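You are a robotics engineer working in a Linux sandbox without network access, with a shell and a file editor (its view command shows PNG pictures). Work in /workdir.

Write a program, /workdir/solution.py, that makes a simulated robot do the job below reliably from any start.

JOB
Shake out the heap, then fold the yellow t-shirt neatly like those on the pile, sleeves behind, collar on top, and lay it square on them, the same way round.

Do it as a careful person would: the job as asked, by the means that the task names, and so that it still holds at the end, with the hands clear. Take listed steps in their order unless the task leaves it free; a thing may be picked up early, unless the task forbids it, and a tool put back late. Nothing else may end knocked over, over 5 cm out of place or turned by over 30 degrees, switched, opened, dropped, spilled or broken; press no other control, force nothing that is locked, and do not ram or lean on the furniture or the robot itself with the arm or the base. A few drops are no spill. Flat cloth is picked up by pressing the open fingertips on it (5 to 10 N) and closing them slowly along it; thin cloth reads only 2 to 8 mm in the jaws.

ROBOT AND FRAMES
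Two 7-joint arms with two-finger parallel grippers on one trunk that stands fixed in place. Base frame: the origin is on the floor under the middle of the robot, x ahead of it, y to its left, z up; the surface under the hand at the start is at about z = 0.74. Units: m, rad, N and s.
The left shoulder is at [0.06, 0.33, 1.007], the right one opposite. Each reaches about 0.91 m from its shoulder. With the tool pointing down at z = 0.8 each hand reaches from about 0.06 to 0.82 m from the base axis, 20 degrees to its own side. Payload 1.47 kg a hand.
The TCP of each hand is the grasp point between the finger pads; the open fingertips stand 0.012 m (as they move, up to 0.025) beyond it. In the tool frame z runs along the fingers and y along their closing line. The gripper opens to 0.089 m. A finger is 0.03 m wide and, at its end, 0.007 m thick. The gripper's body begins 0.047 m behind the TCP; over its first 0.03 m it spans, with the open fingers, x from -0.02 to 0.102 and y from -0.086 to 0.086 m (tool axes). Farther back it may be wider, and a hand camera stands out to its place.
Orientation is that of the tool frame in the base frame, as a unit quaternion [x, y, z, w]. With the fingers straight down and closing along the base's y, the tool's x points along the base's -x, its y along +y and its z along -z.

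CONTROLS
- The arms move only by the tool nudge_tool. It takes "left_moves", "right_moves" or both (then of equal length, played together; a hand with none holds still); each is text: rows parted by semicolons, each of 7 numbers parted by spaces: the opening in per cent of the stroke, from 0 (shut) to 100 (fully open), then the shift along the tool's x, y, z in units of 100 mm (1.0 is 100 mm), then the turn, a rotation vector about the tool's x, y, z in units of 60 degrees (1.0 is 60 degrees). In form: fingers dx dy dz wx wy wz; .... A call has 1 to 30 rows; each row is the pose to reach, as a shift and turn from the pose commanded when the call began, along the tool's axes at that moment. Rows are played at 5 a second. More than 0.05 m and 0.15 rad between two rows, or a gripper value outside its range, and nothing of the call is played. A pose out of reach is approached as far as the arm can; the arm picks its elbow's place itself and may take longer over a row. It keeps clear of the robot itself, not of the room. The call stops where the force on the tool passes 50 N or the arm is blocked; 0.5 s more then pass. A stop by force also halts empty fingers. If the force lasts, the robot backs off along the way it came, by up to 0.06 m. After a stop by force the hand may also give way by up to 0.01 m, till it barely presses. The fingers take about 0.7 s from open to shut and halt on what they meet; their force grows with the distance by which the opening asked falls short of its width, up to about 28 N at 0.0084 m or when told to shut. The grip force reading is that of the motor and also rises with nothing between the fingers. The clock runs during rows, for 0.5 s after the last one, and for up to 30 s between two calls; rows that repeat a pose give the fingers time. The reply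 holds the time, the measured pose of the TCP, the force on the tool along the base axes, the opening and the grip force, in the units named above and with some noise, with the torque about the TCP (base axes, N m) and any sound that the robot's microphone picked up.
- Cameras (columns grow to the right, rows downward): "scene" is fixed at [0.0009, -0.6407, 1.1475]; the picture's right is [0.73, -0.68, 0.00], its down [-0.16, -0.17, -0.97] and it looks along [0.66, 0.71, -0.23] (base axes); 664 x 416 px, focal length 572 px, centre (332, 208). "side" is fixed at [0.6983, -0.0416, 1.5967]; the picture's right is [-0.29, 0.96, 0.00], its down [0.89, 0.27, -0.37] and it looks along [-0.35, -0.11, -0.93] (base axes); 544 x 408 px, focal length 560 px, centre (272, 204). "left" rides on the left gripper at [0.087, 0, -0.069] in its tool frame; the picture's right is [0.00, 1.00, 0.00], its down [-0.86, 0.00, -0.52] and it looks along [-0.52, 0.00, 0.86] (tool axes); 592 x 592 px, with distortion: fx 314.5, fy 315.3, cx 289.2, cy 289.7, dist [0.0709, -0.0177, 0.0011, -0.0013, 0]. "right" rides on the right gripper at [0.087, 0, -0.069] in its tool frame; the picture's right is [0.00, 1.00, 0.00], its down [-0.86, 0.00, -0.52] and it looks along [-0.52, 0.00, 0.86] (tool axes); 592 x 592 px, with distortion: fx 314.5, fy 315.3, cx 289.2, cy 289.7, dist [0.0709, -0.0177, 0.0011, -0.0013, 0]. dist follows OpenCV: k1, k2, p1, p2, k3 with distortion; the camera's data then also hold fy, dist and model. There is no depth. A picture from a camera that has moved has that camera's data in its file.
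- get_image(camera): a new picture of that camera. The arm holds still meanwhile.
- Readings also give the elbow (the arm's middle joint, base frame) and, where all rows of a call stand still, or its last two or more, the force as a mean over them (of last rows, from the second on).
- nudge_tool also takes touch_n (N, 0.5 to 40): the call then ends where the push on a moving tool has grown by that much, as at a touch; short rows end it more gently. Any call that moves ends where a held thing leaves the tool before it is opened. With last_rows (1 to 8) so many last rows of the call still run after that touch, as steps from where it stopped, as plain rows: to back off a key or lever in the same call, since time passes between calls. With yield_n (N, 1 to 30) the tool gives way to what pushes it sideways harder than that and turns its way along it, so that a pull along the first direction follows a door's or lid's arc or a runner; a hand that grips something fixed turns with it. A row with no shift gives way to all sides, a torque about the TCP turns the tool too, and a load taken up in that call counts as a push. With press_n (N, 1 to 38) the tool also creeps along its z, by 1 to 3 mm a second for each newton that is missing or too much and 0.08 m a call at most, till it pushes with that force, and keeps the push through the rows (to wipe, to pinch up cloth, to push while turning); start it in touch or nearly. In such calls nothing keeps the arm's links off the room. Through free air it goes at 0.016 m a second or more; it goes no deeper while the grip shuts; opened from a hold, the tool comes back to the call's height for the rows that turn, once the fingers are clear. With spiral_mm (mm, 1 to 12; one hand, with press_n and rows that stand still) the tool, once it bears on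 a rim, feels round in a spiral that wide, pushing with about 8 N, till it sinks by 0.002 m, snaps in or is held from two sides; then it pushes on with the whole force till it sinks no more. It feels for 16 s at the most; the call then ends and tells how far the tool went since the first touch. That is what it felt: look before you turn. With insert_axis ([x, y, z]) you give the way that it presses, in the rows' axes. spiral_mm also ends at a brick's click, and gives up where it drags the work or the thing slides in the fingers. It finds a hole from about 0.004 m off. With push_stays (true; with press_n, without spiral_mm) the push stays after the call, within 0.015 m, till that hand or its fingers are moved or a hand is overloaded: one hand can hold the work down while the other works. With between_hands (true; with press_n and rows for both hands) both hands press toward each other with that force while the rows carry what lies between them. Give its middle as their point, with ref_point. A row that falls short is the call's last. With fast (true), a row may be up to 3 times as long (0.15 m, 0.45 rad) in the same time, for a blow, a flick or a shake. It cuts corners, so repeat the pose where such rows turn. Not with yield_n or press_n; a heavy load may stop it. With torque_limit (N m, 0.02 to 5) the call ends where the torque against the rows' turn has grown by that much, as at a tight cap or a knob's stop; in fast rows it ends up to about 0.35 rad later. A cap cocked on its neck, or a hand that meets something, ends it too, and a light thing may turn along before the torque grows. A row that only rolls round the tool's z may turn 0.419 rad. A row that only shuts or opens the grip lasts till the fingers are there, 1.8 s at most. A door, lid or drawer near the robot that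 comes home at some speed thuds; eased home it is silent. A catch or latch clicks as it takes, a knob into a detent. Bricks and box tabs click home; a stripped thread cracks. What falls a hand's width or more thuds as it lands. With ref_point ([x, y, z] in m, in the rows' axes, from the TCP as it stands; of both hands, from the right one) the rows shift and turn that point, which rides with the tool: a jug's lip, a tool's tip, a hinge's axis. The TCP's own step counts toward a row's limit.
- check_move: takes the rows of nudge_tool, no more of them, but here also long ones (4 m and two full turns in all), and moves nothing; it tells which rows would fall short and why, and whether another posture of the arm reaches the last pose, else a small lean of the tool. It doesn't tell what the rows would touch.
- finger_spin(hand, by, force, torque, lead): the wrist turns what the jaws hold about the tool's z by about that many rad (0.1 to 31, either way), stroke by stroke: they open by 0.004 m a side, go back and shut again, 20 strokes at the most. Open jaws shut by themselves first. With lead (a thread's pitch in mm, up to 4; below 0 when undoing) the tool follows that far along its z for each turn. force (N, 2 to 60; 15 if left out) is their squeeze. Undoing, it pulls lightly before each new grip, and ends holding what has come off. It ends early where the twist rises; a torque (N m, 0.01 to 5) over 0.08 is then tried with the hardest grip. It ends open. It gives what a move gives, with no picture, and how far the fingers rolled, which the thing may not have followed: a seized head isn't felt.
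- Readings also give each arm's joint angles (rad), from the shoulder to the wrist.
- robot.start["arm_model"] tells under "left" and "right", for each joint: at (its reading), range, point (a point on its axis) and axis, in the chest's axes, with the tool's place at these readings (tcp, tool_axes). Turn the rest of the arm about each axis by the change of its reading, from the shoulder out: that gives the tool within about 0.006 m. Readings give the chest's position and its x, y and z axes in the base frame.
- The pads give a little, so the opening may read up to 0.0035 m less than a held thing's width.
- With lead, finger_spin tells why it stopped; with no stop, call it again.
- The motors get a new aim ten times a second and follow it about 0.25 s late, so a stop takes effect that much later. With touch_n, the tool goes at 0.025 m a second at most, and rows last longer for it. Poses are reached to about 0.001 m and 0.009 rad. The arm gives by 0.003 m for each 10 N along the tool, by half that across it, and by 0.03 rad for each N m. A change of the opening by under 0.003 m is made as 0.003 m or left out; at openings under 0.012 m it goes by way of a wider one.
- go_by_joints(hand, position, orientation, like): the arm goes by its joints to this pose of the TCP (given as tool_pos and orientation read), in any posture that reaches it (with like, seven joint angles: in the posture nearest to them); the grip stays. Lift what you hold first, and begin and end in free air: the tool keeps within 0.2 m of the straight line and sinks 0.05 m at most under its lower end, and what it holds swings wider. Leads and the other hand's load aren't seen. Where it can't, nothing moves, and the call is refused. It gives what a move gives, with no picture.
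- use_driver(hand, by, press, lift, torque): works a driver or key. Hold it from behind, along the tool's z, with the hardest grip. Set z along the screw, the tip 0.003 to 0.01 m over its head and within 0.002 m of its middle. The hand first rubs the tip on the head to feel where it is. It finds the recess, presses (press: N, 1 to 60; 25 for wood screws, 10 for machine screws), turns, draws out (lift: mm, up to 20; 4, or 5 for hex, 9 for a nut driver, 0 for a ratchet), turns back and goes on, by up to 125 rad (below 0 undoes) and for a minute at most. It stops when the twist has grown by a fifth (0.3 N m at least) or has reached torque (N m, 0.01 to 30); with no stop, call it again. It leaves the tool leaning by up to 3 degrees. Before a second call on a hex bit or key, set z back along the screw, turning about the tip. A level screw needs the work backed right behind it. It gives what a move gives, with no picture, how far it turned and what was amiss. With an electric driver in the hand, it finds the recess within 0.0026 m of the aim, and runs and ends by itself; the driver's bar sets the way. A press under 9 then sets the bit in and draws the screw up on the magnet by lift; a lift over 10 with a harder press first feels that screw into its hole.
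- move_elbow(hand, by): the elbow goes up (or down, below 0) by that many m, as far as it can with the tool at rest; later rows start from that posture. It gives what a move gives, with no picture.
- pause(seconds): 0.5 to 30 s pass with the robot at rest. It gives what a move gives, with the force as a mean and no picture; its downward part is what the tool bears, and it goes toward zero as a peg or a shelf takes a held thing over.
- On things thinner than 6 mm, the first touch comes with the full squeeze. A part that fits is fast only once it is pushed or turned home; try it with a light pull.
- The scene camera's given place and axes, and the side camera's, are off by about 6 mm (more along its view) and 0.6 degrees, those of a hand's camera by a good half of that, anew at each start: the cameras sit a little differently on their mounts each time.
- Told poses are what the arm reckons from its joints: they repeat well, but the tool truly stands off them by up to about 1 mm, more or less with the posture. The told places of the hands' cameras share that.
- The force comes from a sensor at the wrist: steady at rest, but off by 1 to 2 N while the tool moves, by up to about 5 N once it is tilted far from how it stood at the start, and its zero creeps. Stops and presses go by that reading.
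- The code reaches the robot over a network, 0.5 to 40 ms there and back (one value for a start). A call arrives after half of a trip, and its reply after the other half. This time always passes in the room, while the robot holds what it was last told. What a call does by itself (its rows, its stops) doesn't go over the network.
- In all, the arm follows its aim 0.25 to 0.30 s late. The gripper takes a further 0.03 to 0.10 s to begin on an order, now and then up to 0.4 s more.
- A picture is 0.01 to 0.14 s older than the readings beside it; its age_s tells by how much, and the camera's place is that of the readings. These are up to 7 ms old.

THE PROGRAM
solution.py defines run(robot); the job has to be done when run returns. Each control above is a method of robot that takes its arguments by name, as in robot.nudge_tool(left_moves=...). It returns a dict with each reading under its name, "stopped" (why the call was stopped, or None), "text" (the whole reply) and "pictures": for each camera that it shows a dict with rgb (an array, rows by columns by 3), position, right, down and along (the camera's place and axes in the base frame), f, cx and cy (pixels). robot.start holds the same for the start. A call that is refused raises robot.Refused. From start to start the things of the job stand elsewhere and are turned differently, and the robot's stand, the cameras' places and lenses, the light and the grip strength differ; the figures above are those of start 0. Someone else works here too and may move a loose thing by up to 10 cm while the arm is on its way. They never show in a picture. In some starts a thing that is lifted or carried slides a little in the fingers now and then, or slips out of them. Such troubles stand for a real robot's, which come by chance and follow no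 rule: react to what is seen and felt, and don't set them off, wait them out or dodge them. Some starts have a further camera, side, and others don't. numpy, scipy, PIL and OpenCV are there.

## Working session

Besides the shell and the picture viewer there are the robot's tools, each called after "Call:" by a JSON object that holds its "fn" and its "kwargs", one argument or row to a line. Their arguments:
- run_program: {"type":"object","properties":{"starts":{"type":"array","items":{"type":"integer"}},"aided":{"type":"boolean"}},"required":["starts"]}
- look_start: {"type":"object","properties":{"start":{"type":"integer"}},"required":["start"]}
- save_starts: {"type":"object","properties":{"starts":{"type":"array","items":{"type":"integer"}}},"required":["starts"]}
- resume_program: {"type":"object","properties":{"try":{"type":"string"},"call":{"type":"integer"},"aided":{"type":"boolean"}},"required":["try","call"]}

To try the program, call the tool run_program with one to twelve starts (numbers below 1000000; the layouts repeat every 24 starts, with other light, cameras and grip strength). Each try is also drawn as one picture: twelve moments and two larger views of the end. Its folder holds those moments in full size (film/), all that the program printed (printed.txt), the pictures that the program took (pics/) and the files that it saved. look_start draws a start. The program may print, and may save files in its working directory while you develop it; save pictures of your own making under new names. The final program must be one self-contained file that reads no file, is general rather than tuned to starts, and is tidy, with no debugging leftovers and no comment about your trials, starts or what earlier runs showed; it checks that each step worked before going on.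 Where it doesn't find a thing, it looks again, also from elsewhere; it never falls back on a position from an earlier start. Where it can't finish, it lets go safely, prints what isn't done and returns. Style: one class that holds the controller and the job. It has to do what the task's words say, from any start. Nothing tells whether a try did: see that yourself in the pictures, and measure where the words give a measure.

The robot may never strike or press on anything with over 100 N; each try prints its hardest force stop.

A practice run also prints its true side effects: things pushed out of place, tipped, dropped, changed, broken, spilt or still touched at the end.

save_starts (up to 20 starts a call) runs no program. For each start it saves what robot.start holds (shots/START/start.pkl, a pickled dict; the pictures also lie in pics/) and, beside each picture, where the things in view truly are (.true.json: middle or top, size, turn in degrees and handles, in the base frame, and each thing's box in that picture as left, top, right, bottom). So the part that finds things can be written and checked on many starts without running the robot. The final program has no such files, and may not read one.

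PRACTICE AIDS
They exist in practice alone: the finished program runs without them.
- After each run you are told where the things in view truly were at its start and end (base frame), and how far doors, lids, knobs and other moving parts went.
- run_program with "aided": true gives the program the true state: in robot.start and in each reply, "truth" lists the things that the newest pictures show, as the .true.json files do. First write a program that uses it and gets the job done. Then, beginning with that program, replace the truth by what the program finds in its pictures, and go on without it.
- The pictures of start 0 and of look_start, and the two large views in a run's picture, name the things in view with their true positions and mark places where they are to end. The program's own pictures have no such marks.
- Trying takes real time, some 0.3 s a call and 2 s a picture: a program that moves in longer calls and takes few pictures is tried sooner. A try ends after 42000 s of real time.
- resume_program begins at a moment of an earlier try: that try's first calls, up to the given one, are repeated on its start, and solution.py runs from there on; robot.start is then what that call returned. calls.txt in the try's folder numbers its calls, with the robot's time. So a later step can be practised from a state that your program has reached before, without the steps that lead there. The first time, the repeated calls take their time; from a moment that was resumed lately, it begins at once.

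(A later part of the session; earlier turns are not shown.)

View /workdir/v/m.png

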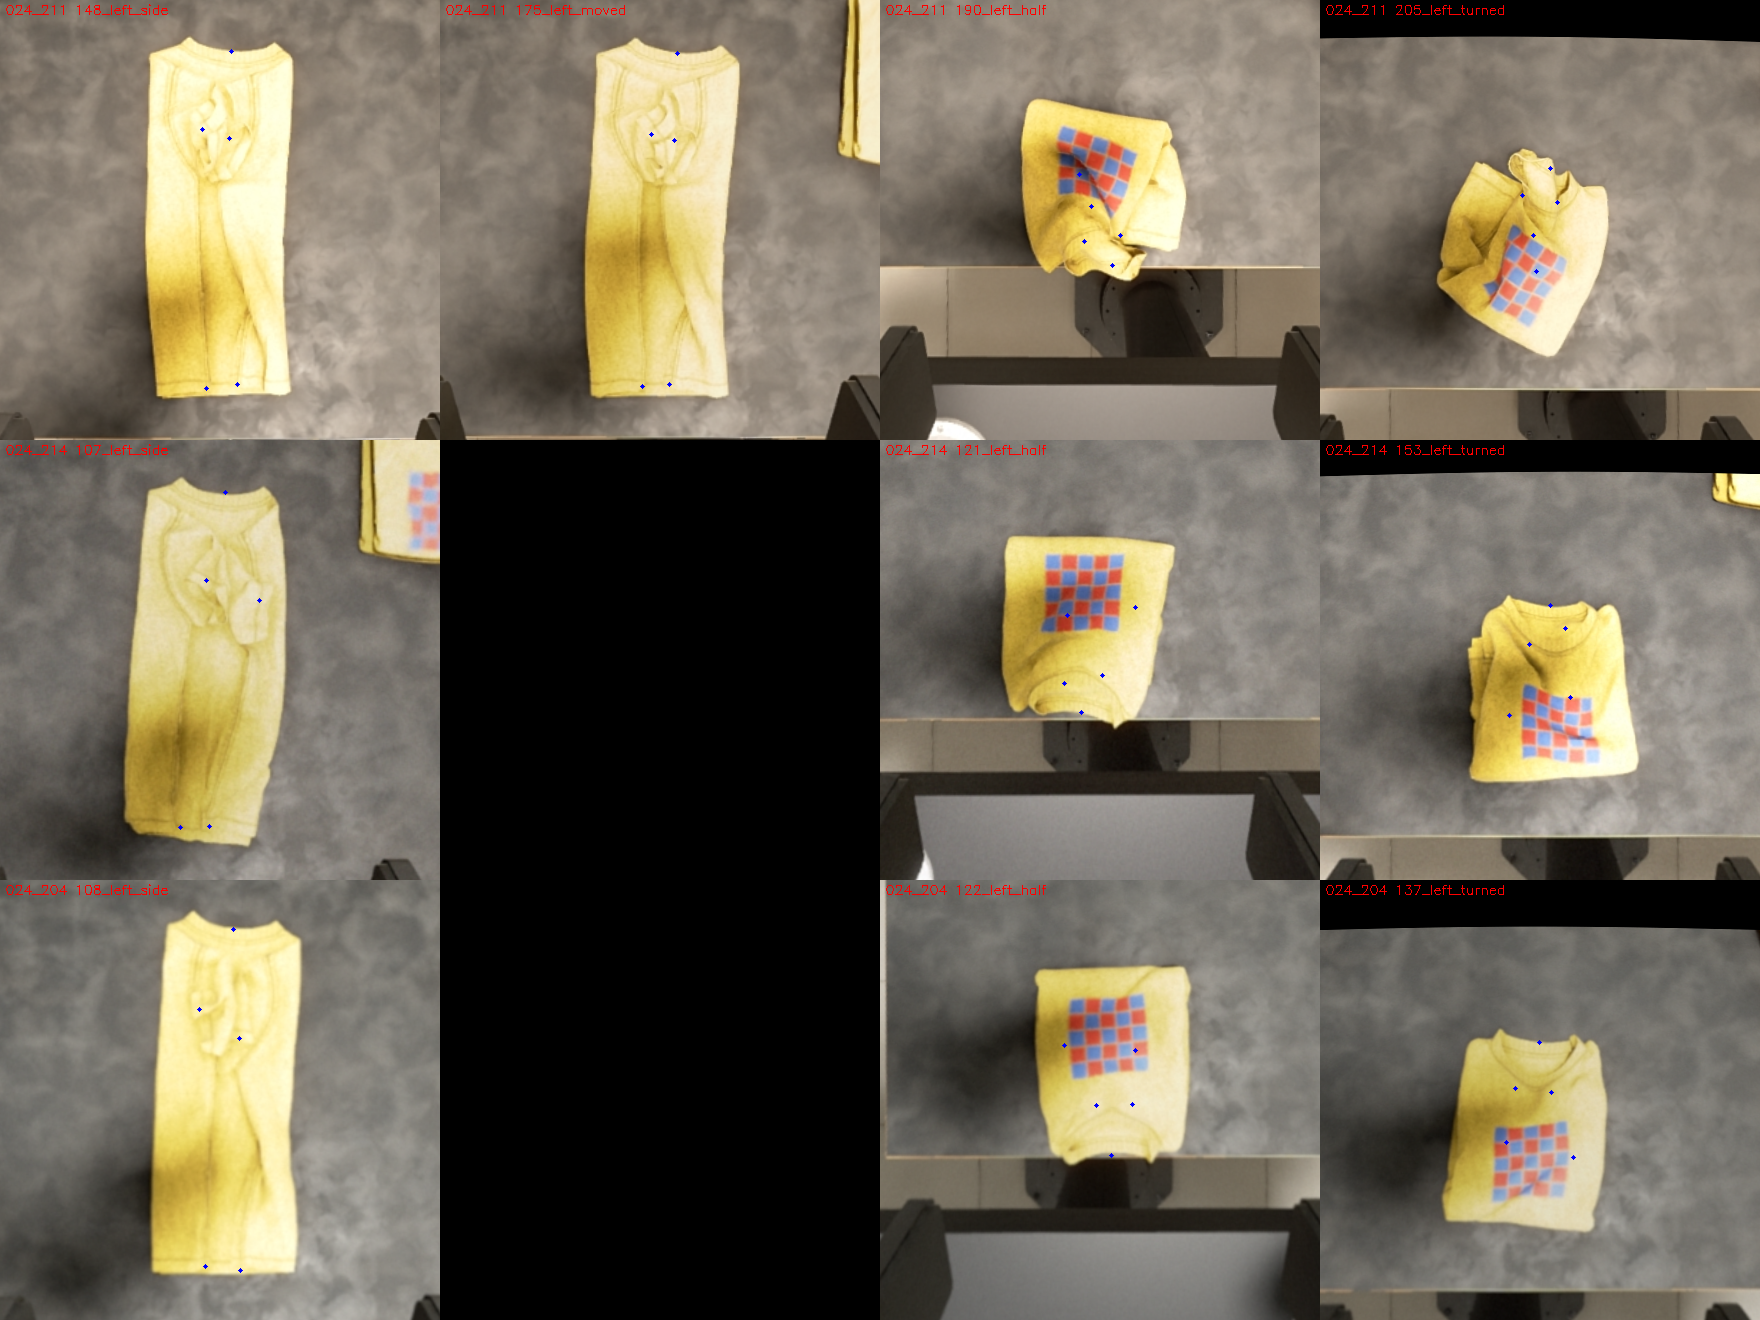

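```bash
cd /workdir && sed -n 1,330p src/job.py
```

```text
    # ---- looking ----

    def picture(self, hand):
        """A picture from a hand's camera, with the camera's known error taken out."""
        picture = self.robot.get_image(camera=hand)['pictures'][hand]
        error = self.camera_error[hand] * np.exp(1j * self.aim[hand][3])
        return {**picture, 'position': np.array(picture['position']) - [error.real, error.imag, 0.0]}

    def view_from(self, hand, place, height, lean, z, yaw=0.0):
        other = HANDS[hand == 'left']
        self.travel({other: self.parked(other), hand: self.viewpoint(hand, place, height, lean, yaw)}, 2)
        return self.plan(self.picture(hand), z)

    def calibrate(self, hand, place, height, z):
        """Find a camera's error: it turns with the hand, while flat cloth seen from one place stays where it is."""
        views, turns = [], []
        for roll in (-1.2, 1.2):
            views.append(self.view_from(hand, place, height, 0.25, z, self.bearing(self.outward(hand, place)) + SIDE[hand] * roll))
            turns.append(np.exp(1j * self.aim[hand][3]))
        self.camera_error[hand] += complex(*self.offset(*views, place)) / (turns[1] - turns[0])

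    def parked(self, hand):
        """A pose out of the way of the other hand and its camera."""
        y = SIDE[hand] * max(0.36, SIDE[hand] * self.area.origin[1] + 0.55)
        return self.pose(hand, (0.36, np.clip(y, -0.7, 0.85)), 1.08, SIDE[hand] * 0.4, opening=100.0)

    def travel(self, goals, dwell=0):
        """Rise clear of the things on the table, then go to these poses, the hands in their order."""
        low = {hand: self.shifted(hand, UP * (HOVER - self.aim[hand][2])) for hand in goals if self.aim[hand][2] < HOVER - 0.03}
        if low:
            self.move(low, QUICK)
        for hand, goal in goals.items():
            if np.linalg.norm((goal - self.aim[hand])[:4]) > 0.05:
                self.swing(hand, goal)
        return self.move(goals, QUICK, dwell)

    def overview(self, attempt):
        """A picture of the whole table from each hand, at each attempt from another place."""
        x, y, shift = OUTLOOKS[attempt]
        self.travel({hand: self.viewpoint(hand, (x, SIDE[hand] * y + shift), 1.33, 0.47) for hand in HANDS}, 3)
        return {hand: self.picture(hand) for hand in HANDS}

    def survey(self):
        """Find the table's edges and the pile, and choose where to work."""
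        for attempt in range(len(OUTLOOKS)):
            pictures = self.overview(attempt)
            self.near_edge, self.left_edge = 0.0, 1.0
            self.left_edge = self.table_edge(self.plan(pictures['left'], TABLE), np.array([0.6, 0.1]), np.array([0, 1.0]))[1]
            self.near_edge = self.table_edge(self.plan(pictures['right'], TABLE), np.array([0.45, -0.24]), np.array([-1.0, 0]))[0]
            piles = [(abs(pile.centre[1] - picture['position'][1]), pile) for picture in pictures.values()
                     for pile in self.find_pile(self.plan(picture, self.pile_top))]
            if piles:
                self.pile = min(piles, key=lambda item: item[0])[1]
                self.area = self.choose_area()
                return pictures
        raise LookupError('no pile of folded shirts is in sight')

    def locate(self, pictures):
        """The middle of the loose shirt in the picture that shows the most of it, or None."""
        masks = [self.find_shirt(self.plan(picture, TABLE + 0.005))[0] for picture in pictures.values()]
        masks = [mask for mask in masks if mask is not None]
        return self.places(max(masks, key=np.sum)).mean(0) if masks else None

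    def choose_area(self):
        """Where the shirt is best spread: on the table, clear of the pile and in reach of both hands."""
        along = np.repeat([0.0, 0.15, 0.27, 0.33, 0.42], 2)
        side = np.outer([0.19, 0.17, 0.22, 0.255, 0.14], [1, -1]).ravel()
        best, area = np.inf, None
        for x, y, angle in itertools.product(np.arange(0.03, 0.13, 0.02), np.arange(0.14, 0.42, 0.01), np.arange(-0.4, 0.41, 0.05)):
            frame = SimpleNamespace(origin=np.array([self.near_edge + x, self.left_edge - y]), up=self.heading(angle))
            rim = self.in_frame(frame, along, side)
            room = np.r_[rim[:, 0] - self.near_edge - 0.025, self.left_edge - rim[:, 1], self.pile_distance(rim) - 0.01]
            far = max(np.linalg.norm(self.in_frame(frame, 0.45, SIDE[hand] * 0.15) - SHOULDER[hand][:2]) for hand in HANDS)
            cost = (10 * np.maximum(-room, 0).sum() + 0.6 * np.maximum(0.02 - room, 0).sum() + 0.12 * abs(angle)
                    + 0.3 * max(far - 0.72, 0) + 4 * max(far - 0.87, 0) + 0.5 * max(0.33 - frame.origin[0], 0))
            if cost < best:
                best, area = cost, frame
        return area

    def look(self, place=None, height=1.3, lean=0.52, z=TABLE + 0.005):
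        """Look down with the left hand's camera until all of the shirt is in sight, and keep it as a mask."""
        place = self.in_frame(self.area, 0.1) if place is None else place
        for attempt in range(len(OUTLOOKS)):
            if place is not None:
                self.view = self.view_from('left', place, height, lean, z)
                self.mask, whole = self.find_shirt(self.view)
                if whole:
                    return
            place = self.locate(self.overview(attempt)) if self.mask is None else self.places(self.mask).mean(0)
            height, lean = min(height + 0.05 * attempt, 1.36), 0.28
        if self.mask is None:
            raise LookupError('the shirt is not in sight')

    def look_at_pile(self):
        """Measure the pile's place anew, from straight above."""
        for attempt, shift in enumerate(((0.0, 0.0), (0.0, 0.0), (-0.08, -0.06), (-0.08, 0.06), (0.0, 0.0))):
            piles = self.find_pile(self.view_from('right', self.pile.centre + shift, 1.2 + 0.03 * attempt, 0.25, self.pile_top))
            piles = [pile for pile in piles if np.linalg.norm(pile.centre - self.pile.centre) < 0.15]
            if piles:
                moved = np.linalg.norm(piles[0].centre - self.pile.centre)
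                self.pile = piles[0]
                if moved < 0.04:
                    return
        raise LookupError('the pile is not in sight')

    # ---- handling cloth ----

    def grip(self, hand, spot, out, camera=None, anchor=1.0, splay=(0.0, 0.0), roll_limit=2.1, opening=50.0, tilt=0.0):
        """The pose that sets a hand on the cloth for a pinch, and what that pose costs.

        The jaws close along the way out over the cloth's edge and meet at the spot; with an anchor of 1 the inner
        finger stays where it is. Where the arm must lean to get there, it leans about the closing line, which is
        turned as far as that takes; the camera is kept off the table.
        """
        outward = self.outward(hand, spot)
        camera = outward if camera is None else camera
        for turn, extra in sorted(itertools.product(np.linspace(-1.5, 1.5, 21), np.arange(0, 0.75, 0.03)),
                                  key=lambda pair: abs(pair[0]) + 2 * pair[1]):
            line = self.heading(self.bearing(out) + turn)
            normal = self.across(line)
            rolls = [self.wrap(self.bearing(sign * normal) - self.bearing(outward)) for sign in (1, -1)]
            yaw = max((self.bearing(outward) + roll for roll in rolls if abs(roll) < roll_limit),
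                      key=lambda yaw: self.heading(yaw) @ camera)
            lean = np.clip(normal @ splay + extra * np.sign(normal @ splay or normal @ outward), -0.75, 0.75)
            pose = self.pose(hand, spot + anchor * line * (opening - 6) * STROKE / 2, TABLE + 0.015 * np.sin(abs(lean)),
                             yaw, lean * normal - tilt * line, opening)
            reachable = max(self.stretch(hand, pose), self.stretch(hand, np.r_[spot, pose[2:]])) <= ARM - 0.004
            if reachable and self.heading(yaw) @ pose[4:6] > -0.5:
                return SimpleNamespace(pose=pose, spot=spot, line=line, anchor=anchor, cost=abs(turn) + 2 * extra)
        return SimpleNamespace(pose=pose, spot=spot, line=line, anchor=anchor, cost=np.inf)

    def clearance(self, grip):
        """How far the fingers of a pinch stay from the pile."""
        reach = grip.pose[6] * STROKE / 2 + 0.018
        rim = [grip.pose[:2] + a * reach * grip.line + b * 0.016 * self.across(grip.line)
               for a in (-1, -0.5, 0, 0.5, 1) for b in (-1, 1)]
        return self.pile_distance(rim).min()

    def holds(self, hand, least=0.0):
        """Whether there is cloth in the jaws; a very thin gap counts only under the full squeeze."""
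        least = max(least, 0.0007 if self.reading[hand + '_grip_force'] > 10 else 0.002)
        return self.aim[hand][6] < 1 and least < self.reading[hand + '_finger_gap'] < 0.017

    def press(self, hands, force):
        """Lower the fingertips until they bear on what is under them."""
        for _ in range(6):
            self.play({hand: [self.aim[hand]] * 4 for hand in hands}, press_n=force)
            if all(self.reading[hand + '_force'][2] > 0.65 * force for hand in hands):
                return True
        return False

    def pinch(self, grips, thickness=0.0, least=0.0):
        """Press the open fingertips on the cloth and close them slowly along it; the hands that missed, opened again."""
        def raised(height):
            return {hand: grip.pose + np.r_[-0.012 * grip.pose[4:6], height, 0, 0, 0, 0] for hand, grip in grips.items()}
        idle = {hand: self.parked(hand) for hand in HANDS if hand not in grips and not self.holds(hand)}
        if not (all(np.isfinite(grip.cost) for grip in grips.values())
                and self.travel({**idle, **raised(HOVER - TABLE)}) and self.move(raised(0.01 + thickness))):
            return list(grips)
        self.press(list(grips), 7)
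        count = int(max(grip.pose[6] for grip in grips.values()) / 5)
        rows = {hand: [self.shifted(hand, np.r_[-grip.anchor * (grip.pose[6] - max(opening, 6)) * STROKE / 2 * grip.line, 0.0], opening)
                       for opening in [*np.linspace(grip.pose[6], 14, count)[1:], 0.0]] for hand, grip in grips.items()}
        if not self.play(rows, press_n=7):
            self.play({hand: [self.shifted(hand, UP * 0.1 * self.reading[hand + '_finger_gap'], 0.0)] * 2 for hand in grips})
        missed = [hand for hand in grips if not self.holds(hand, least)]
        self.let_go(missed)
        return missed

    def take(self, grips, thickness=0.0, least=0.0):
        """Pinch with all of these hands; False, with all jaws open, where one of them missed."""
        missed = self.pinch(grips, thickness, least)
        if missed:
            self.let_go([hand for hand in grips if hand not in missed])
        return not missed

    def carry(self, ways, speed=0.22, dwell=0):
        """Move with the cloth, which has to stay in the jaws."""
        for _ in range(3):
            arrived = self.move(ways, speed, dwell)
            if not all(self.holds(hand) for hand in ways):
                raise RuntimeError('the shirt slipped out of the fingers')
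            if arrived:
                return
            hand = next(iter(ways))
            points = np.array([pose[:3] for pose in ways[hand]])
            nearest = np.argmin(np.linalg.norm(points - self.aim[hand][:3], axis=1))
            ways = {hand: way[min(nearest + 1, len(way) - 1):] for hand, way in ways.items()}

    def let_go(self, hands, away=None, opening=32.0):
        """Open the jaws, draw each hand this far away, and rise."""
        away = away or dict.fromkeys(hands, (0.0, 0.0))
        if hands:
            self.move({hand: [self.shifted(hand, opening=opening), self.shifted(hand, np.r_[away[hand], 0.004], opening),
                              self.shifted(hand, np.r_[away[hand], 0.05], opening)] for hand in hands}, 0.15)

    def put_down(self):
        """Lay whatever the hands still hold on the free part of the table, and open them."""
        holders = [hand for hand in HANDS if self.holds(hand)]
        if len(holders) == 1 and self.aim[holders[0]][2] > HOVER:
            hand, other = holders[0], HANDS[holders[0] == 'left']
            self.move({other: self.parked(other)})
            self.move({hand: [self.pose(hand, self.in_frame(self.area, 0.2, -SIDE[hand] * side), z)
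                              for side, z in ((0.15, 1.26), (0.15, 1.15), (-0.12, 0.79))]})
        elif holders:
            drop = min(self.aim[hand][2] for hand in holders) - self.pile_top - 0.03
            self.move({hand: self.shifted(hand, -UP * max(drop, 0.0)) for hand in holders})
        self.let_go([hand for hand in HANDS if self.aim[hand][6] < 30])

    def holding(self, hand, frame, along, side, z, pitch=0.0):
        """The pose of one of two hands that hold the cloth square to a frame."""
        return self.pose(hand, self.in_frame(frame, along, side), z, self.bearing(frame.up) + self.facing[hand],
                         pitch * frame.up - SIDE[hand] * self.splay[hand] * self.across(frame.up))

    def pair(self, frame, half, points, pitch=0.0):
        """Waypoints for both hands, side by side along a frame, from places and heights."""
        return {hand: [self.holding(hand, frame, along, SIDE[hand] * half, z, pitch) for along, z in points] for hand in HANDS}

    def hold_square_to(self, up):
        """Note how the hands stand to the cloth that they hold far apart; half of their distance."""
        self.facing = {hand: self.aim[hand][3] - self.bearing(up) for hand in HANDS}
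        self.splay = dict.fromkeys(HANDS, 0.0)
        return np.linalg.norm(self.aim['left'][:2] - self.aim['right'][:2]) / 2

    def drag(self, start, end, turn, line):
        """Shift and turn cloth under the open fingertips of one hand, which are set on it along a line."""
        hand = min(HANDS, key=lambda hand: max(abs(np.linalg.norm(place - SHOULDER[hand][:2]) - 0.5) for place in (start, end)))
        middle = np.mean([self.bearing(self.outward(hand, place)) for place in (start, end)])
        yaw = min((self.bearing(line) + quarter * np.pi / 2 for quarter in (-3, -1, 1, 3)), key=lambda yaw: abs(yaw + turn / 2 - middle))
        yaw = np.clip(yaw + turn / 2 - middle, abs(turn) / 2 - ROLL + 0.2, ROLL - 0.2 - abs(turn) / 2) + middle - turn / 2
        other = HANDS[hand == 'left']
        self.travel({other: self.parked(other), hand: self.pose(hand, start, HOVER, yaw, opening=100.0)})
        self.move({hand: self.pose(hand, start, TABLE + 0.02)}, 0.12)
        self.press([hand], 3.5)
        self.move({hand: self.pose(hand, end, self.aim[hand][2], yaw + turn)}, 0.05, press_n=3.5)
        self.move({hand: self.shifted(hand, UP * 0.06)}, 0.12)

    # ---- shaking out ----

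    def shake(self, half, along, z):
        self.carry(self.pair(self.area, half, [(along, z - 0.07), (along, z), (along, z - 0.07), (along, z)]), 0.65, 2)

    def corner_grip(self, hand, corner, line, depth):
        options = []
        for inset, aside, turn in itertools.product((0.0, 0.01, 0.02), (0, -0.5, 0.5), (0, 0.4, -0.4, 0.8, -0.8, 1.2, -1.2, 1.57)):
            spot = corner.place - (depth + inset) * self.heading(self.bearing(corner.out) + aside)
            grip = self.grip(hand, spot, self.heading(self.bearing(line) + turn), corner.out, anchor=0.0)
            grip.cost += 40 * inset + 0.5 * abs(aside) + 0.4 * abs(turn) + 300 * max(0.008 - self.clearance(grip), 0)
            options.append(grip)
            if grip.cost < 0.01:
                break
        return min(options, key=lambda grip: grip.cost)

    def can_take(self, left, right):
        """Whether the hands reach these two places without crossing."""
        distances = [np.linalg.norm(place - SHOULDER[hand][:2]) for hand, place in zip(HANDS, (left, right))]
        return 0.24 < min(distances) and max(distances) < 0.85 and self.unit(left - right) @ self.across(self.area.up) > -0.35

    def corner_pairs(self, third_first):
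        """Pairs of corners, the farthest apart first; or first a third corner with either of those two."""
        corners = self.corners(self.mask)
        pairs = sorted(itertools.combinations(corners, 2),
                       key=lambda two: -np.linalg.norm(two[0].place - two[1].place) - 0.02 * (two[0].turn + two[1].turn))
        if third_first and pairs:
            first, second = pairs[0]
            third = max(corners, key=lambda corner: abs((corner.place - first.place) @ self.across(second.place - first.place)))
            pairs.sort(key=lambda two: {id(corner) for corner in two} not in ({id(first), id(third)}, {id(second), id(third)}))
        return [two for two in pairs if np.linalg.norm(two[0].place - two[1].place) > 0.18]

    def edge_pairs(self, shirt, edges):
        """Pairs of a spread shirt's corners, each given by the way in its frame in which it lies farthest."""
        return [[SimpleNamespace(place=self.in_frame(shirt, *self.farthest(self.mask, shirt, way)),
                                 out=self.unit(self.in_frame(shirt, *way) - shirt.origin)) for way in edge] for edge in edges]

    def shake_by_corners(self, pairs, misses):
        """Lift the shirt by the first of these pairs of corners that is in reach, stretch it, shake it and lay it down."""
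        pairs = [sorted(two, key=lambda corner: -corner.place @ self.across(self.area.up)) for two in pairs]
        pairs = [two for pair in pairs for two in (pair, pair[::-1]) if self.can_take(two[0].place, two[1].place)]
        if not pairs:
            self.drag(self.places(self.mask).mean(0), self.in_frame(self.area, 0.15), 0.0, self.area.up)
            return False
        left, right = pairs[misses // 2 % len(pairs)]
        ahead = -self.across(self.unit(left.place - right.place))
        depth = 0.022 + 0.007 * (misses % 3)
        grips = {hand: self.corner_grip(hand, corner, ahead, depth) for hand, corner in zip(HANDS, (left, right))}
        if not self.take(grips, least=0.0026):
            return False
        half = self.hold_square_to(ahead)
        self.carry({hand: [self.shifted(hand, UP * 0.1)] + way for hand, way in self.pair(self.area, half, [(0.12, 1.15)]).items()})
        for _ in range(2):
            half = self.hold_square_to(self.area.up)
            if not self.move(self.pair(self.area, half + 0.09, [(0.12, 1.15)]), 0.025, touch_n=2.5):
                break
        half = self.hold_square_to(self.area.up) - 0.008
        self.shake(half, 0.12, 1.15)
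        for shift in np.arange(0.0, 0.12, 0.01):
            frame = SimpleNamespace(origin=self.in_frame(self.area, 0.0, shift), up=self.area.up)
            if self.pile_distance(self.in_frame(frame, np.linspace(0.2, 0.34, 8), -half)).min() > 0.035:
                break
        self.carry(self.pair(frame, half, [(0.0, 1.1), (0.0, 1.04), (0.14, 0.89), (0.26, 0.8), (0.34, 0.765)]))
        self.let_go(HANDS)
        return True

    def hem_spots(self, shirt, face_up, depth):
        """For each hand its place in a corner of the hem, such that the shirt is then laid on its face."""
        spots = {}
        for hand in HANDS:
            side = -SIDE[hand] if face_up else SIDE[hand]
            spots[hand] = self.in_frame(shirt, *self.farthest(self.mask, shirt, [-1, side]) + [depth, -side * 0.018])
        return spots

    def shake_by_hem(self, shirt, spots):
        """Shake the shirt by the corners of its hem and lay it out, the collar away from the robot."""
        aside = self.across(shirt.up) * np.sign(self.across(shirt.up) @ (spots['left'] - spots['right']))
        if not self.take({hand: self.grip(hand, spots[hand], -shirt.up, SIDE[hand] * aside) for hand in HANDS}):
            return False
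        half = self.hold_square_to(-self.across(aside))
        self.carry(self.pair(self.area, half, [(0.1, 0.9), (0.22, 1.26)]))
        self.shake(half, 0.22, 1.26)
        self.carry(self.pair(self.area, half, LAY[:1]))
        self.carry(self.pair(self.area, half, LAY[1:]), 0.2)
        self.let_go(HANDS, dict.fromkeys(HANDS, -0.01 * self.area.up))
        return True

    def unevenness(self, shirt):
        """How much one shoulder lacks against the other, and the whole against its proper length."""
        left, right = (np.array([self.extent(self.mask, self.in_frame(shirt, 0.2, side * offset), shirt.up, [0.0])
                                 for offset in np.arange(0.02, 0.141, 0.005)]) for side in (1, -1))
        return np.abs(left - right).mean() + max(2.6 * shirt.half - shirt.length, 0)
```

```bash
cd /workdir && sed -n 331,642p src/job.py; cat src/tail.py
```

```text
    def spread(self, place):
        """Shake the shirt out until it lies flat on its face, with its hem toward the robot; its frame."""
        self.look(place, 1.2, 0.3)
        shakes = lays = misses = 0
        for _ in range(14):
            hem = self.find_hem(self.mask)
            if hem is None or misses > 3:
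                pairs = self.corner_pairs(shakes > 1 and shakes % 2 == 0)
            else:
                shirt = self.square_up(self.mask, hem, 0.04, 0.21 if lays else 0.14)
                face_up = (self.view.printed & self.mask).sum() * CELL ** 2 > 0.004
                spots = self.hem_spots(shirt, face_up, 0.022 + 0.005 * (misses % 3))
                if not self.can_take(*spots.values()):
                    pairs = self.edge_pairs(shirt, [((-1, side), (0.4, side)) for side in (1, -1)]) + self.corner_pairs(True)
                elif lays > 3 or (lays and shirt.half < 0.352 * shirt.length):
                    pairs = self.edge_pairs(shirt, [((0.6, 1), (0.6, -1)), ((1, 0.6), (1, -0.6))]) + self.corner_pairs(False)
                elif lays and not face_up and self.unevenness(shirt) < 0.005 + 0.004 * lays:
                    return shirt
                else:
                    pairs = None
            if pairs is None:
                done = self.shake_by_hem(shirt, spots)
                lays += done
            else:
                done = self.shake_by_corners(pairs, misses)
                shakes, lays = shakes + done, 0
            misses = 0 if done else misses + 1
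            if done and not self.camera_error['left']:
                self.calibrate('left', self.in_frame(self.area, 0.2), 1.3, TABLE + 0.005)
            self.look()
        raise RuntimeError('the shirt would not lie flat')

    # ---- folding ----

    def fold_over(self, spot, target):
        """With the hand that is better placed, pinch the cloth's edge at a spot and lay it over to the target."""
        out = self.unit(spot - target)
        grips = {hand: self.grip(hand, spot, out) for hand in HANDS}

        def awkward(hand):
            distances = [np.linalg.norm(place - SHOULDER[hand][:2]) for place in (spot, target)]
            return grips[hand].cost + max(distances) + 8 * max(0.31 - distances[0], 0)
        hand = min(HANDS, key=awkward)
        if self.take({hand: grips[hand]}):
            start = self.aim[hand]
            span = np.linalg.norm(target - spot)
            self.move({hand: [self.pose(hand, start[:2] + share * (target - start[:2]), TABLE + 0.014 + rise * span, lean=start[4:6])
                              for share, rise in ARC]}, 0.16)
            self.let_go([hand], {hand: -0.008 * out})

    def fold_side(self, shirt, side, along, line, flat):
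        """Fold one side of the shirt over a line along it, by the edge that lay at this place when it was flat.

        Earlier folds swing the cloth round the neck; the edge is taken where it is now and laid as from where it was.
        """
        aside = side * self.across(shirt.up)
        rays = [-0.008, 0.0, 0.008]
        edge = self.in_frame(shirt, along) + self.extent(flat, self.in_frame(shirt, along), aside, rays) * aside
        sleeve = along > shirt.length / 2
        pivot = self.in_frame(shirt, 0.86 * shirt.length if sleeve else along, side * 0.06)
        for attempt in range(4):
            if self.extent(self.mask, self.in_frame(shirt, along), aside, rays) < line + 0.03:
                return
            swing = self.shoulder_angle(self.mask, shirt, pivot, side) - self.shoulder_angle(flat, shirt, pivot, side)
            way = self.heading(self.bearing(edge - pivot) + 0.9 * side * np.clip(swing, 0, 0.35) * sleeve)
            reach = self.extent(self.mask, pivot, way, rays) - 0.023 - 0.005 * attempt
            was = self.to_frame(shirt, pivot + reach * self.unit(edge - pivot))
            self.fold_over(pivot + reach * way, self.in_frame(shirt, was[0], 2 * side * line - was[1]))
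            self.look()
        raise RuntimeError('a side would not fold')

    def shoulder_angle(self, mask, shirt, pivot, side):
        """The angle from the way to the collar, at which a circle round the pivot meets the shoulder."""
        angles = np.arange(0.6, 2.4, 0.01)
        circle = pivot + 0.115 * self.heading(self.bearing(shirt.up) + side * angles).T
        return angles[np.argmax(self.sample(mask, circle))]

    def fold_sides(self, shirt):
        """Fold both sides and their sleeves onto the back; the frame of the strip that is left."""
        flat = self.mask
        for along, inset in ((0.024, 0.008), (0.72 * shirt.length, 0.009)):
            for side in (-1, 1):
                self.fold_side(shirt, side, along, self.pile.width / 2 - inset, flat)
        return self.square_up(self.mask, shirt, 0.03, 0.37)

    def strain(self, hand, strip, length):
        """About how far a hand has to lean to take its shoulder of a strip, and how far off the hem is for it."""
        hem, spot = (self.in_frame(strip, along, SIDE[hand] * 0.06) - SHOULDER[hand][:2] for along in (0.03, length - 0.05))
        slant = np.clip(SIDE[hand] * (self.bearing(strip.up) - self.bearing(spot)) + 0.3, 0.05, np.pi / 2)
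        return max((np.linalg.norm(spot) - 0.665) / (0.27 * np.sin(slant)) - 0.33, 0) + 4 * max(np.linalg.norm(hem) - 0.78, 0)

    def folding_place(self, strip):
        """Where the strip is best folded in half: clear of the pile, with both ends in easy reach and little way to go."""
        ends = self.in_frame(strip, ENDS * strip.length)
        rim = np.meshgrid(np.linspace(0.0, strip.length + 0.01, 9), (-0.1, 0.1))
        best, place = np.inf, None
        for x, y, turn in itertools.product(np.arange(-10, 3) / 100, np.arange(-24, 5) / 100, np.arange(-10, 5) / 20):
            up = self.heading(self.bearing(strip.up) + turn)
            frame = SimpleNamespace(origin=ends[0] + [x, y] - ENDS[0] * strip.length * up, up=up)
            outline = self.in_frame(frame, *rim).reshape(-1, 2)
            room = np.array([outline[:, 0].min() - self.near_edge - 0.03, self.pile_distance(outline).min() - 0.02, frame.origin[0] - 0.28])
            ways = np.linalg.norm(self.in_frame(frame, ENDS * strip.length) - ends, axis=1)
            cost = (10 * np.maximum(-room, 0).sum() + 0.7 * sum(self.strain(hand, frame, strip.length) for hand in HANDS)
                    + 0.4 * ways.sum() + 0.05 * (ways > 0.001).sum())
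            if cost < best:
                best, place = cost, frame
        return place

    def bring_in_reach(self, strip):
        """Walk the strip to its place for folding, first by one end and then by the other, which keeps it straight."""
        goals = self.in_frame(self.folding_place(strip), ENDS * strip.length)
        for index, goal in enumerate(goals):
            ends = self.in_frame(strip, ENDS * strip.length)
            start, pivot = ends[index], ends[1 - index]
            up = self.unit(goal - pivot) * (1 if index else -1)
            if index:
                goal = pivot + np.linalg.norm(start - pivot) * up
            if np.linalg.norm(goal - start) > 0.02:
                self.drag(start, goal, self.wrap(self.bearing(up) - self.bearing(strip.up)), strip.up)
                strip = SimpleNamespace(origin=goal - ENDS[index] * strip.length * up, up=up)
                self.look(self.in_frame(strip, 0.15))
                strip = self.square_up(self.mask, strip, 0.08, 0.33)
        return strip

    def shoulder_grip(self, hand, strip, attempt):
        """The grip on the strip's end beside the collar, with the low corner of a leaning finger well on the cloth."""
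        aside = SIDE[hand] * self.across(strip.up)
        edge = min(self.extent(self.mask, self.in_frame(strip, strip.length - back), aside, [0.0]) for back in (0.045, 0.06))
        catch, side = 0.035 + 0.005 * attempt, SPAN
        for _ in range(2):
            end = self.extent(self.mask, self.in_frame(strip, 0.2), strip.up, SIDE[hand] * (side + np.linspace(-0.01, 0.01, 7)))
            grip = self.grip(hand, self.in_frame(strip, 0.2 + end - catch, SIDE[hand] * side), strip.up,
                             self.heading(self.bearing(strip.up) + self.facing[hand]), splay=-self.splay[hand] * aside,
                             roll_limit=2.8, opening=(catch + 0.02) / STROKE, tilt=0.09)
            slant = abs(grip.pose[4:6] @ self.across(grip.line)) + max(grip.line @ aside, 0)
            side = np.clip(edge - 0.02 - 0.02 * slant - 0.004 * attempt, 0.05, SPAN)
        return grip

    def take_shoulders(self, strip):
        """Pinch the strip's end on both sides of the collar; for each hand its place in the frame, or None."""
        rolls = {hand: abs(self.bearing(strip.up) + SIDE[hand] * np.pi / 2 - self.bearing(
            self.outward(hand, self.in_frame(strip, strip.length - 0.05, SIDE[hand] * SPAN)))) for hand in HANDS}
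        inward = max(HANDS, key=rolls.get) if max(rolls.values()) > 2.2 else None
        self.splay = {hand: 0.3 if hand == inward else 0.1 for hand in HANDS}
        self.facing = {hand: SIDE[hand] * np.pi / 2 * (-1 if hand == inward else 1) for hand in HANDS}
        grips, empty = {}, HANDS
        for attempt in range(3):
            grips.update({hand: self.shoulder_grip(hand, strip, attempt) for hand in empty})
            empty = self.pinch({hand: grips[hand] for hand in empty}, 0.006)
            if not empty:
                return {hand: self.to_frame(strip, grip.spot) for hand, grip in grips.items()}
        self.let_go([hand for hand in HANDS if hand not in empty])
        return None

    def fold_half(self, strip):
        """With both hands, lay the shoulders onto the hem; the frame of the packet."""
        for _ in range(2):
            strip = self.square_up(self.mask, strip, 0.06, 0.34)
            spots = self.take_shoulders(strip)
            if spots:
                break
            self.look(self.in_frame(strip, 0.1))
        else:
            raise RuntimeError('the shoulders would not be taken')
        ways = {}
        for hand, (start, side) in spots.items():
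            span = 2 * start - strip.length + OVERLAP
            ways[hand] = [self.holding(hand, strip, start - share * span, side, TABLE + 0.02 + 0.9 * rise * span) for share, rise in ARC]
        self.carry(ways, 0.16)
        self.let_go(HANDS, dict.fromkeys(HANDS, -0.025 * strip.up))
        return self.look_at_packet(self.in_frame(strip, 0.1), -strip.up)

    def look_at_packet(self, place, up):
        """The frame of the folded shirt, from a look at the place where it is expected."""
        self.look(place, 1.22, 0.3, TABLE + 0.012)
        return self.find_packet(self.mask, up)

    def check_packet(self, packet):
        """The folded shirt has to be square, of the pile's size and with its print in the middle."""
        middle = SimpleNamespace(origin=self.in_frame(packet, packet.length / 2), up=packet.up)
        beyond = np.abs(self.to_frame(middle, self.outline(self.mask))) - [packet.length / 2, packet.half]
        misfit = np.array([packet.length - self.pile.length, 2 * packet.half - self.pile.width]) - LOFT
        printed = self.to_frame(packet, self.places(self.view.printed & self.mask))
        if (np.abs(misfit).max() > 0.028 or beyond.max() > 0.02
                or len(printed) * CELL ** 2 < 0.004 or abs(printed[:, 1].mean()) > 0.03):
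            raise RuntimeError('the fold is not neat')

    # ---- stacking ----

    def turning_place(self):
        """Where the packet's middle is to lie once it is turned: clear of the pile and in reach of both hands."""
        best, place = np.inf, None
        for along, side, turn in itertools.product(np.arange(0.08, 0.31, 0.02), np.arange(-0.2, 0.17, 0.02), np.arange(-0.4, 0.41, 0.1)):
            frame = SimpleNamespace(origin=self.in_frame(self.area, along, side), up=self.heading(self.bearing(self.area.up) + turn))
            room = np.array([frame.origin[0] - self.near_edge, self.left_edge - frame.origin[1], self.pile_distance(frame.origin)]) - 0.17
            distances = np.array([np.linalg.norm(self.in_frame(frame, 0.045, SIDE[hand] * 0.06) - SHOULDER[hand][:2]) for hand in HANDS])
            cost = (10 * np.maximum(-room, 0).sum() + 2 * np.maximum(np.abs(distances - 0.55) - 0.18, 0).sum() + 0.3 * abs(side)
                    + 0.3 * abs(along - 0.12) + 0.03 * abs(self.wrap(self.bearing(frame.up) - self.bearing(self.pile.up))) + 0.06 * abs(turn))
            if cost < best:
                best, place = cost, frame
        return place

    def turn_round(self, packet):
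        """Turn the packet on the table until its collar points away, like those on the pile; its frame then."""
        goal = self.turning_place()
        for _ in range(4):
            if packet.up @ goal.up > 0.85:
                return packet
            turn = self.wrap(self.bearing(goal.up) - self.bearing(packet.up))
            self.drag(self.in_frame(packet, self.pile.length / 2), goal.origin, 1.05 * turn, self.across(packet.up))
            packet = self.look_at_packet(goal.origin + [0.02, 0.0], goal.up)
        raise RuntimeError('the folded shirt would not turn')

    def take_sides(self, packet, along, attempt):
        """Pinch all layers of the packet at both sides; for each hand its place across the packet, or None."""
        catch, tilt = CATCH + 0.004 * attempt, 0.38
        grips, sides = {}, {}
        for hand in HANDS:
            aside = SIDE[hand] * self.across(packet.up)
            sides[hand] = SIDE[hand] * (self.extent(self.mask, self.in_frame(packet, along), aside, np.linspace(-0.015, 0.015, 7)) - catch)
            grips[hand] = self.grip(hand, self.in_frame(packet, along, sides[hand]), aside, packet.up,
                                    opening=(catch + 0.018) / STROKE, tilt=tilt)
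        self.facing, self.splay = dict.fromkeys(HANDS, 0.0), dict.fromkeys(HANDS, tilt)
        return sides if self.take(grips, 0.012, 0.005) else None

    def landing_shift(self, goal, half, along):
        """How far to the left of its place on the pile the packet has to be set down for both hands to reach."""
        def cost(shift):
            far = max(np.linalg.norm(self.in_frame(goal, along, shift + SIDE[hand] * half) - SHOULDER[hand][:2]) for hand in HANDS)
            return 10 * max(far - 0.885, 0) + abs(shift)
        return min(np.arange(-5, 6) / 100, key=cost)

    def stack(self, packet):
        """Carry the packet by its sides and lay it on the pile, the fold first."""
        for attempt in range(3):
            self.check_packet(packet)
            self.look_at_pile()
            drop = SHARE * packet.length
            sides = self.take_sides(packet, drop, attempt)
            if sides:
                break
            packet = self.look_at_packet(self.in_frame(packet, 0.12), packet.up)
        else:
            raise RuntimeError('the folded shirt would not be taken')
        pile, top, left = self.pile, self.pile_top, self.across(self.pile.up)
        half, middle = (sides['left'] - sides['right']) / 2 + 0.01, (sides['left'] + sides['right']) / 2
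        start = SimpleNamespace(origin=self.in_frame(packet, 0.0, middle), up=packet.up)
        goal = SimpleNamespace(origin=pile.centre - packet.length / 2 * pile.up + middle * left, up=pile.up)
        shift = self.landing_shift(goal, half, drop)
        goal.origin += shift * left
        self.carry(self.pair(start, half, [(drop - 0.004, TABLE + 0.04), (0.75 * drop, TABLE + 0.6 * drop),
                                           (0.5 * drop, top + drop + 0.03)], PITCH), 0.15)
        self.carry(self.pair(goal, half, [(0.4 * drop - BACK, top + drop + 0.02)], PITCH), 0.2, 2)
        self.carry(self.pair(goal, half, [(0.45 * drop - BACK, top + 0.85 * drop), (0.75 * drop - BACK, top + 0.55 * drop),
                                          (0.97 * drop - BACK, top + 0.035), (drop, top + 0.021)], PITCH), 0.1)
        away = {hand: 0.03 * SIDE[hand] * left for hand in HANDS}
        if shift:
            free, holder = HANDS if shift > 0 else HANDS[::-1]
            self.let_go([free], away, 40.0)
            self.carry({holder: [self.shifted(holder, np.r_[-shift * left, 0.0])]}, 0.05)
        self.let_go([hand for hand in HANDS if self.aim[hand][6] < 1], away, 40.0)

    def lies_square(self):
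        """Whether, from above, no cloth stands out far beyond the pile and the print on top is where the pile has it."""
        pile = self.pile
        view = self.view_from('right', pile.centre, 1.22, 0.25, self.pile_top + 0.013)
        for mask in self.blobs(view.cloth, 0.018):
            if self.sample(mask, pile.centre):
                printed = self.places(view.printed & mask)
                beyond = np.abs((self.outline(mask) - pile.centre) @ np.c_[pile.up, self.across(pile.up)]) - [pile.length / 2, pile.width / 2]
                return beyond.max() < LOFT / 2 + 0.024 and len(printed) > 0 and np.linalg.norm(printed.mean(0) - pile.mark) < 0.035
        return False

    def take_off(self):
        """Lift the shirt off the pile again."""
        for along in (-0.03, 0.0, 0.03):
            grip = self.grip('right', self.pile.centre + along * self.pile.up, self.pile.up, anchor=0.0)
            if self.take({'right': grip}, self.pile_top - TABLE + 0.025):
                self.carry({'right': [self.shifted('right', UP * 0.42)]})
                return
        raise LookupError('the shirt is on the pile, but not square on it')

    # ---- the job ----

    def fold_and_stack(self, place):
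        for rounds_left in (2, 1, 0):
            try:
                strip = self.bring_in_reach(self.fold_sides(self.spread(place)))
                self.stack(self.turn_round(self.fold_half(strip)))
                if self.lies_square():
                    return
                if not rounds_left:
                    raise LookupError('the shirt is on the pile, but not square on it')
                self.take_off()
                raise RuntimeError('the shirt did not lie square on the pile')
            except RuntimeError as trouble:
                print(f'This round failed: {trouble}.')
                self.put_down()
                place = self.in_frame(self.area, 0.2)
        raise LookupError('the shirt is not folded and not on the pile')

    def work(self):
        try:
            place = self.locate(self.survey())
            self.calibrate('right', self.pile.centre, 1.2, self.pile_top)
            self.look_at_pile()
            self.fold_and_stack(place)
        except (LookupError, self.robot.Refused) as trouble:
            print(f'Not done: {trouble}.')
            self.put_down()
        self.travel({hand: self.parked(hand) for hand in HANDS})


def run(robot):
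    ShirtFolder(robot).work()
```

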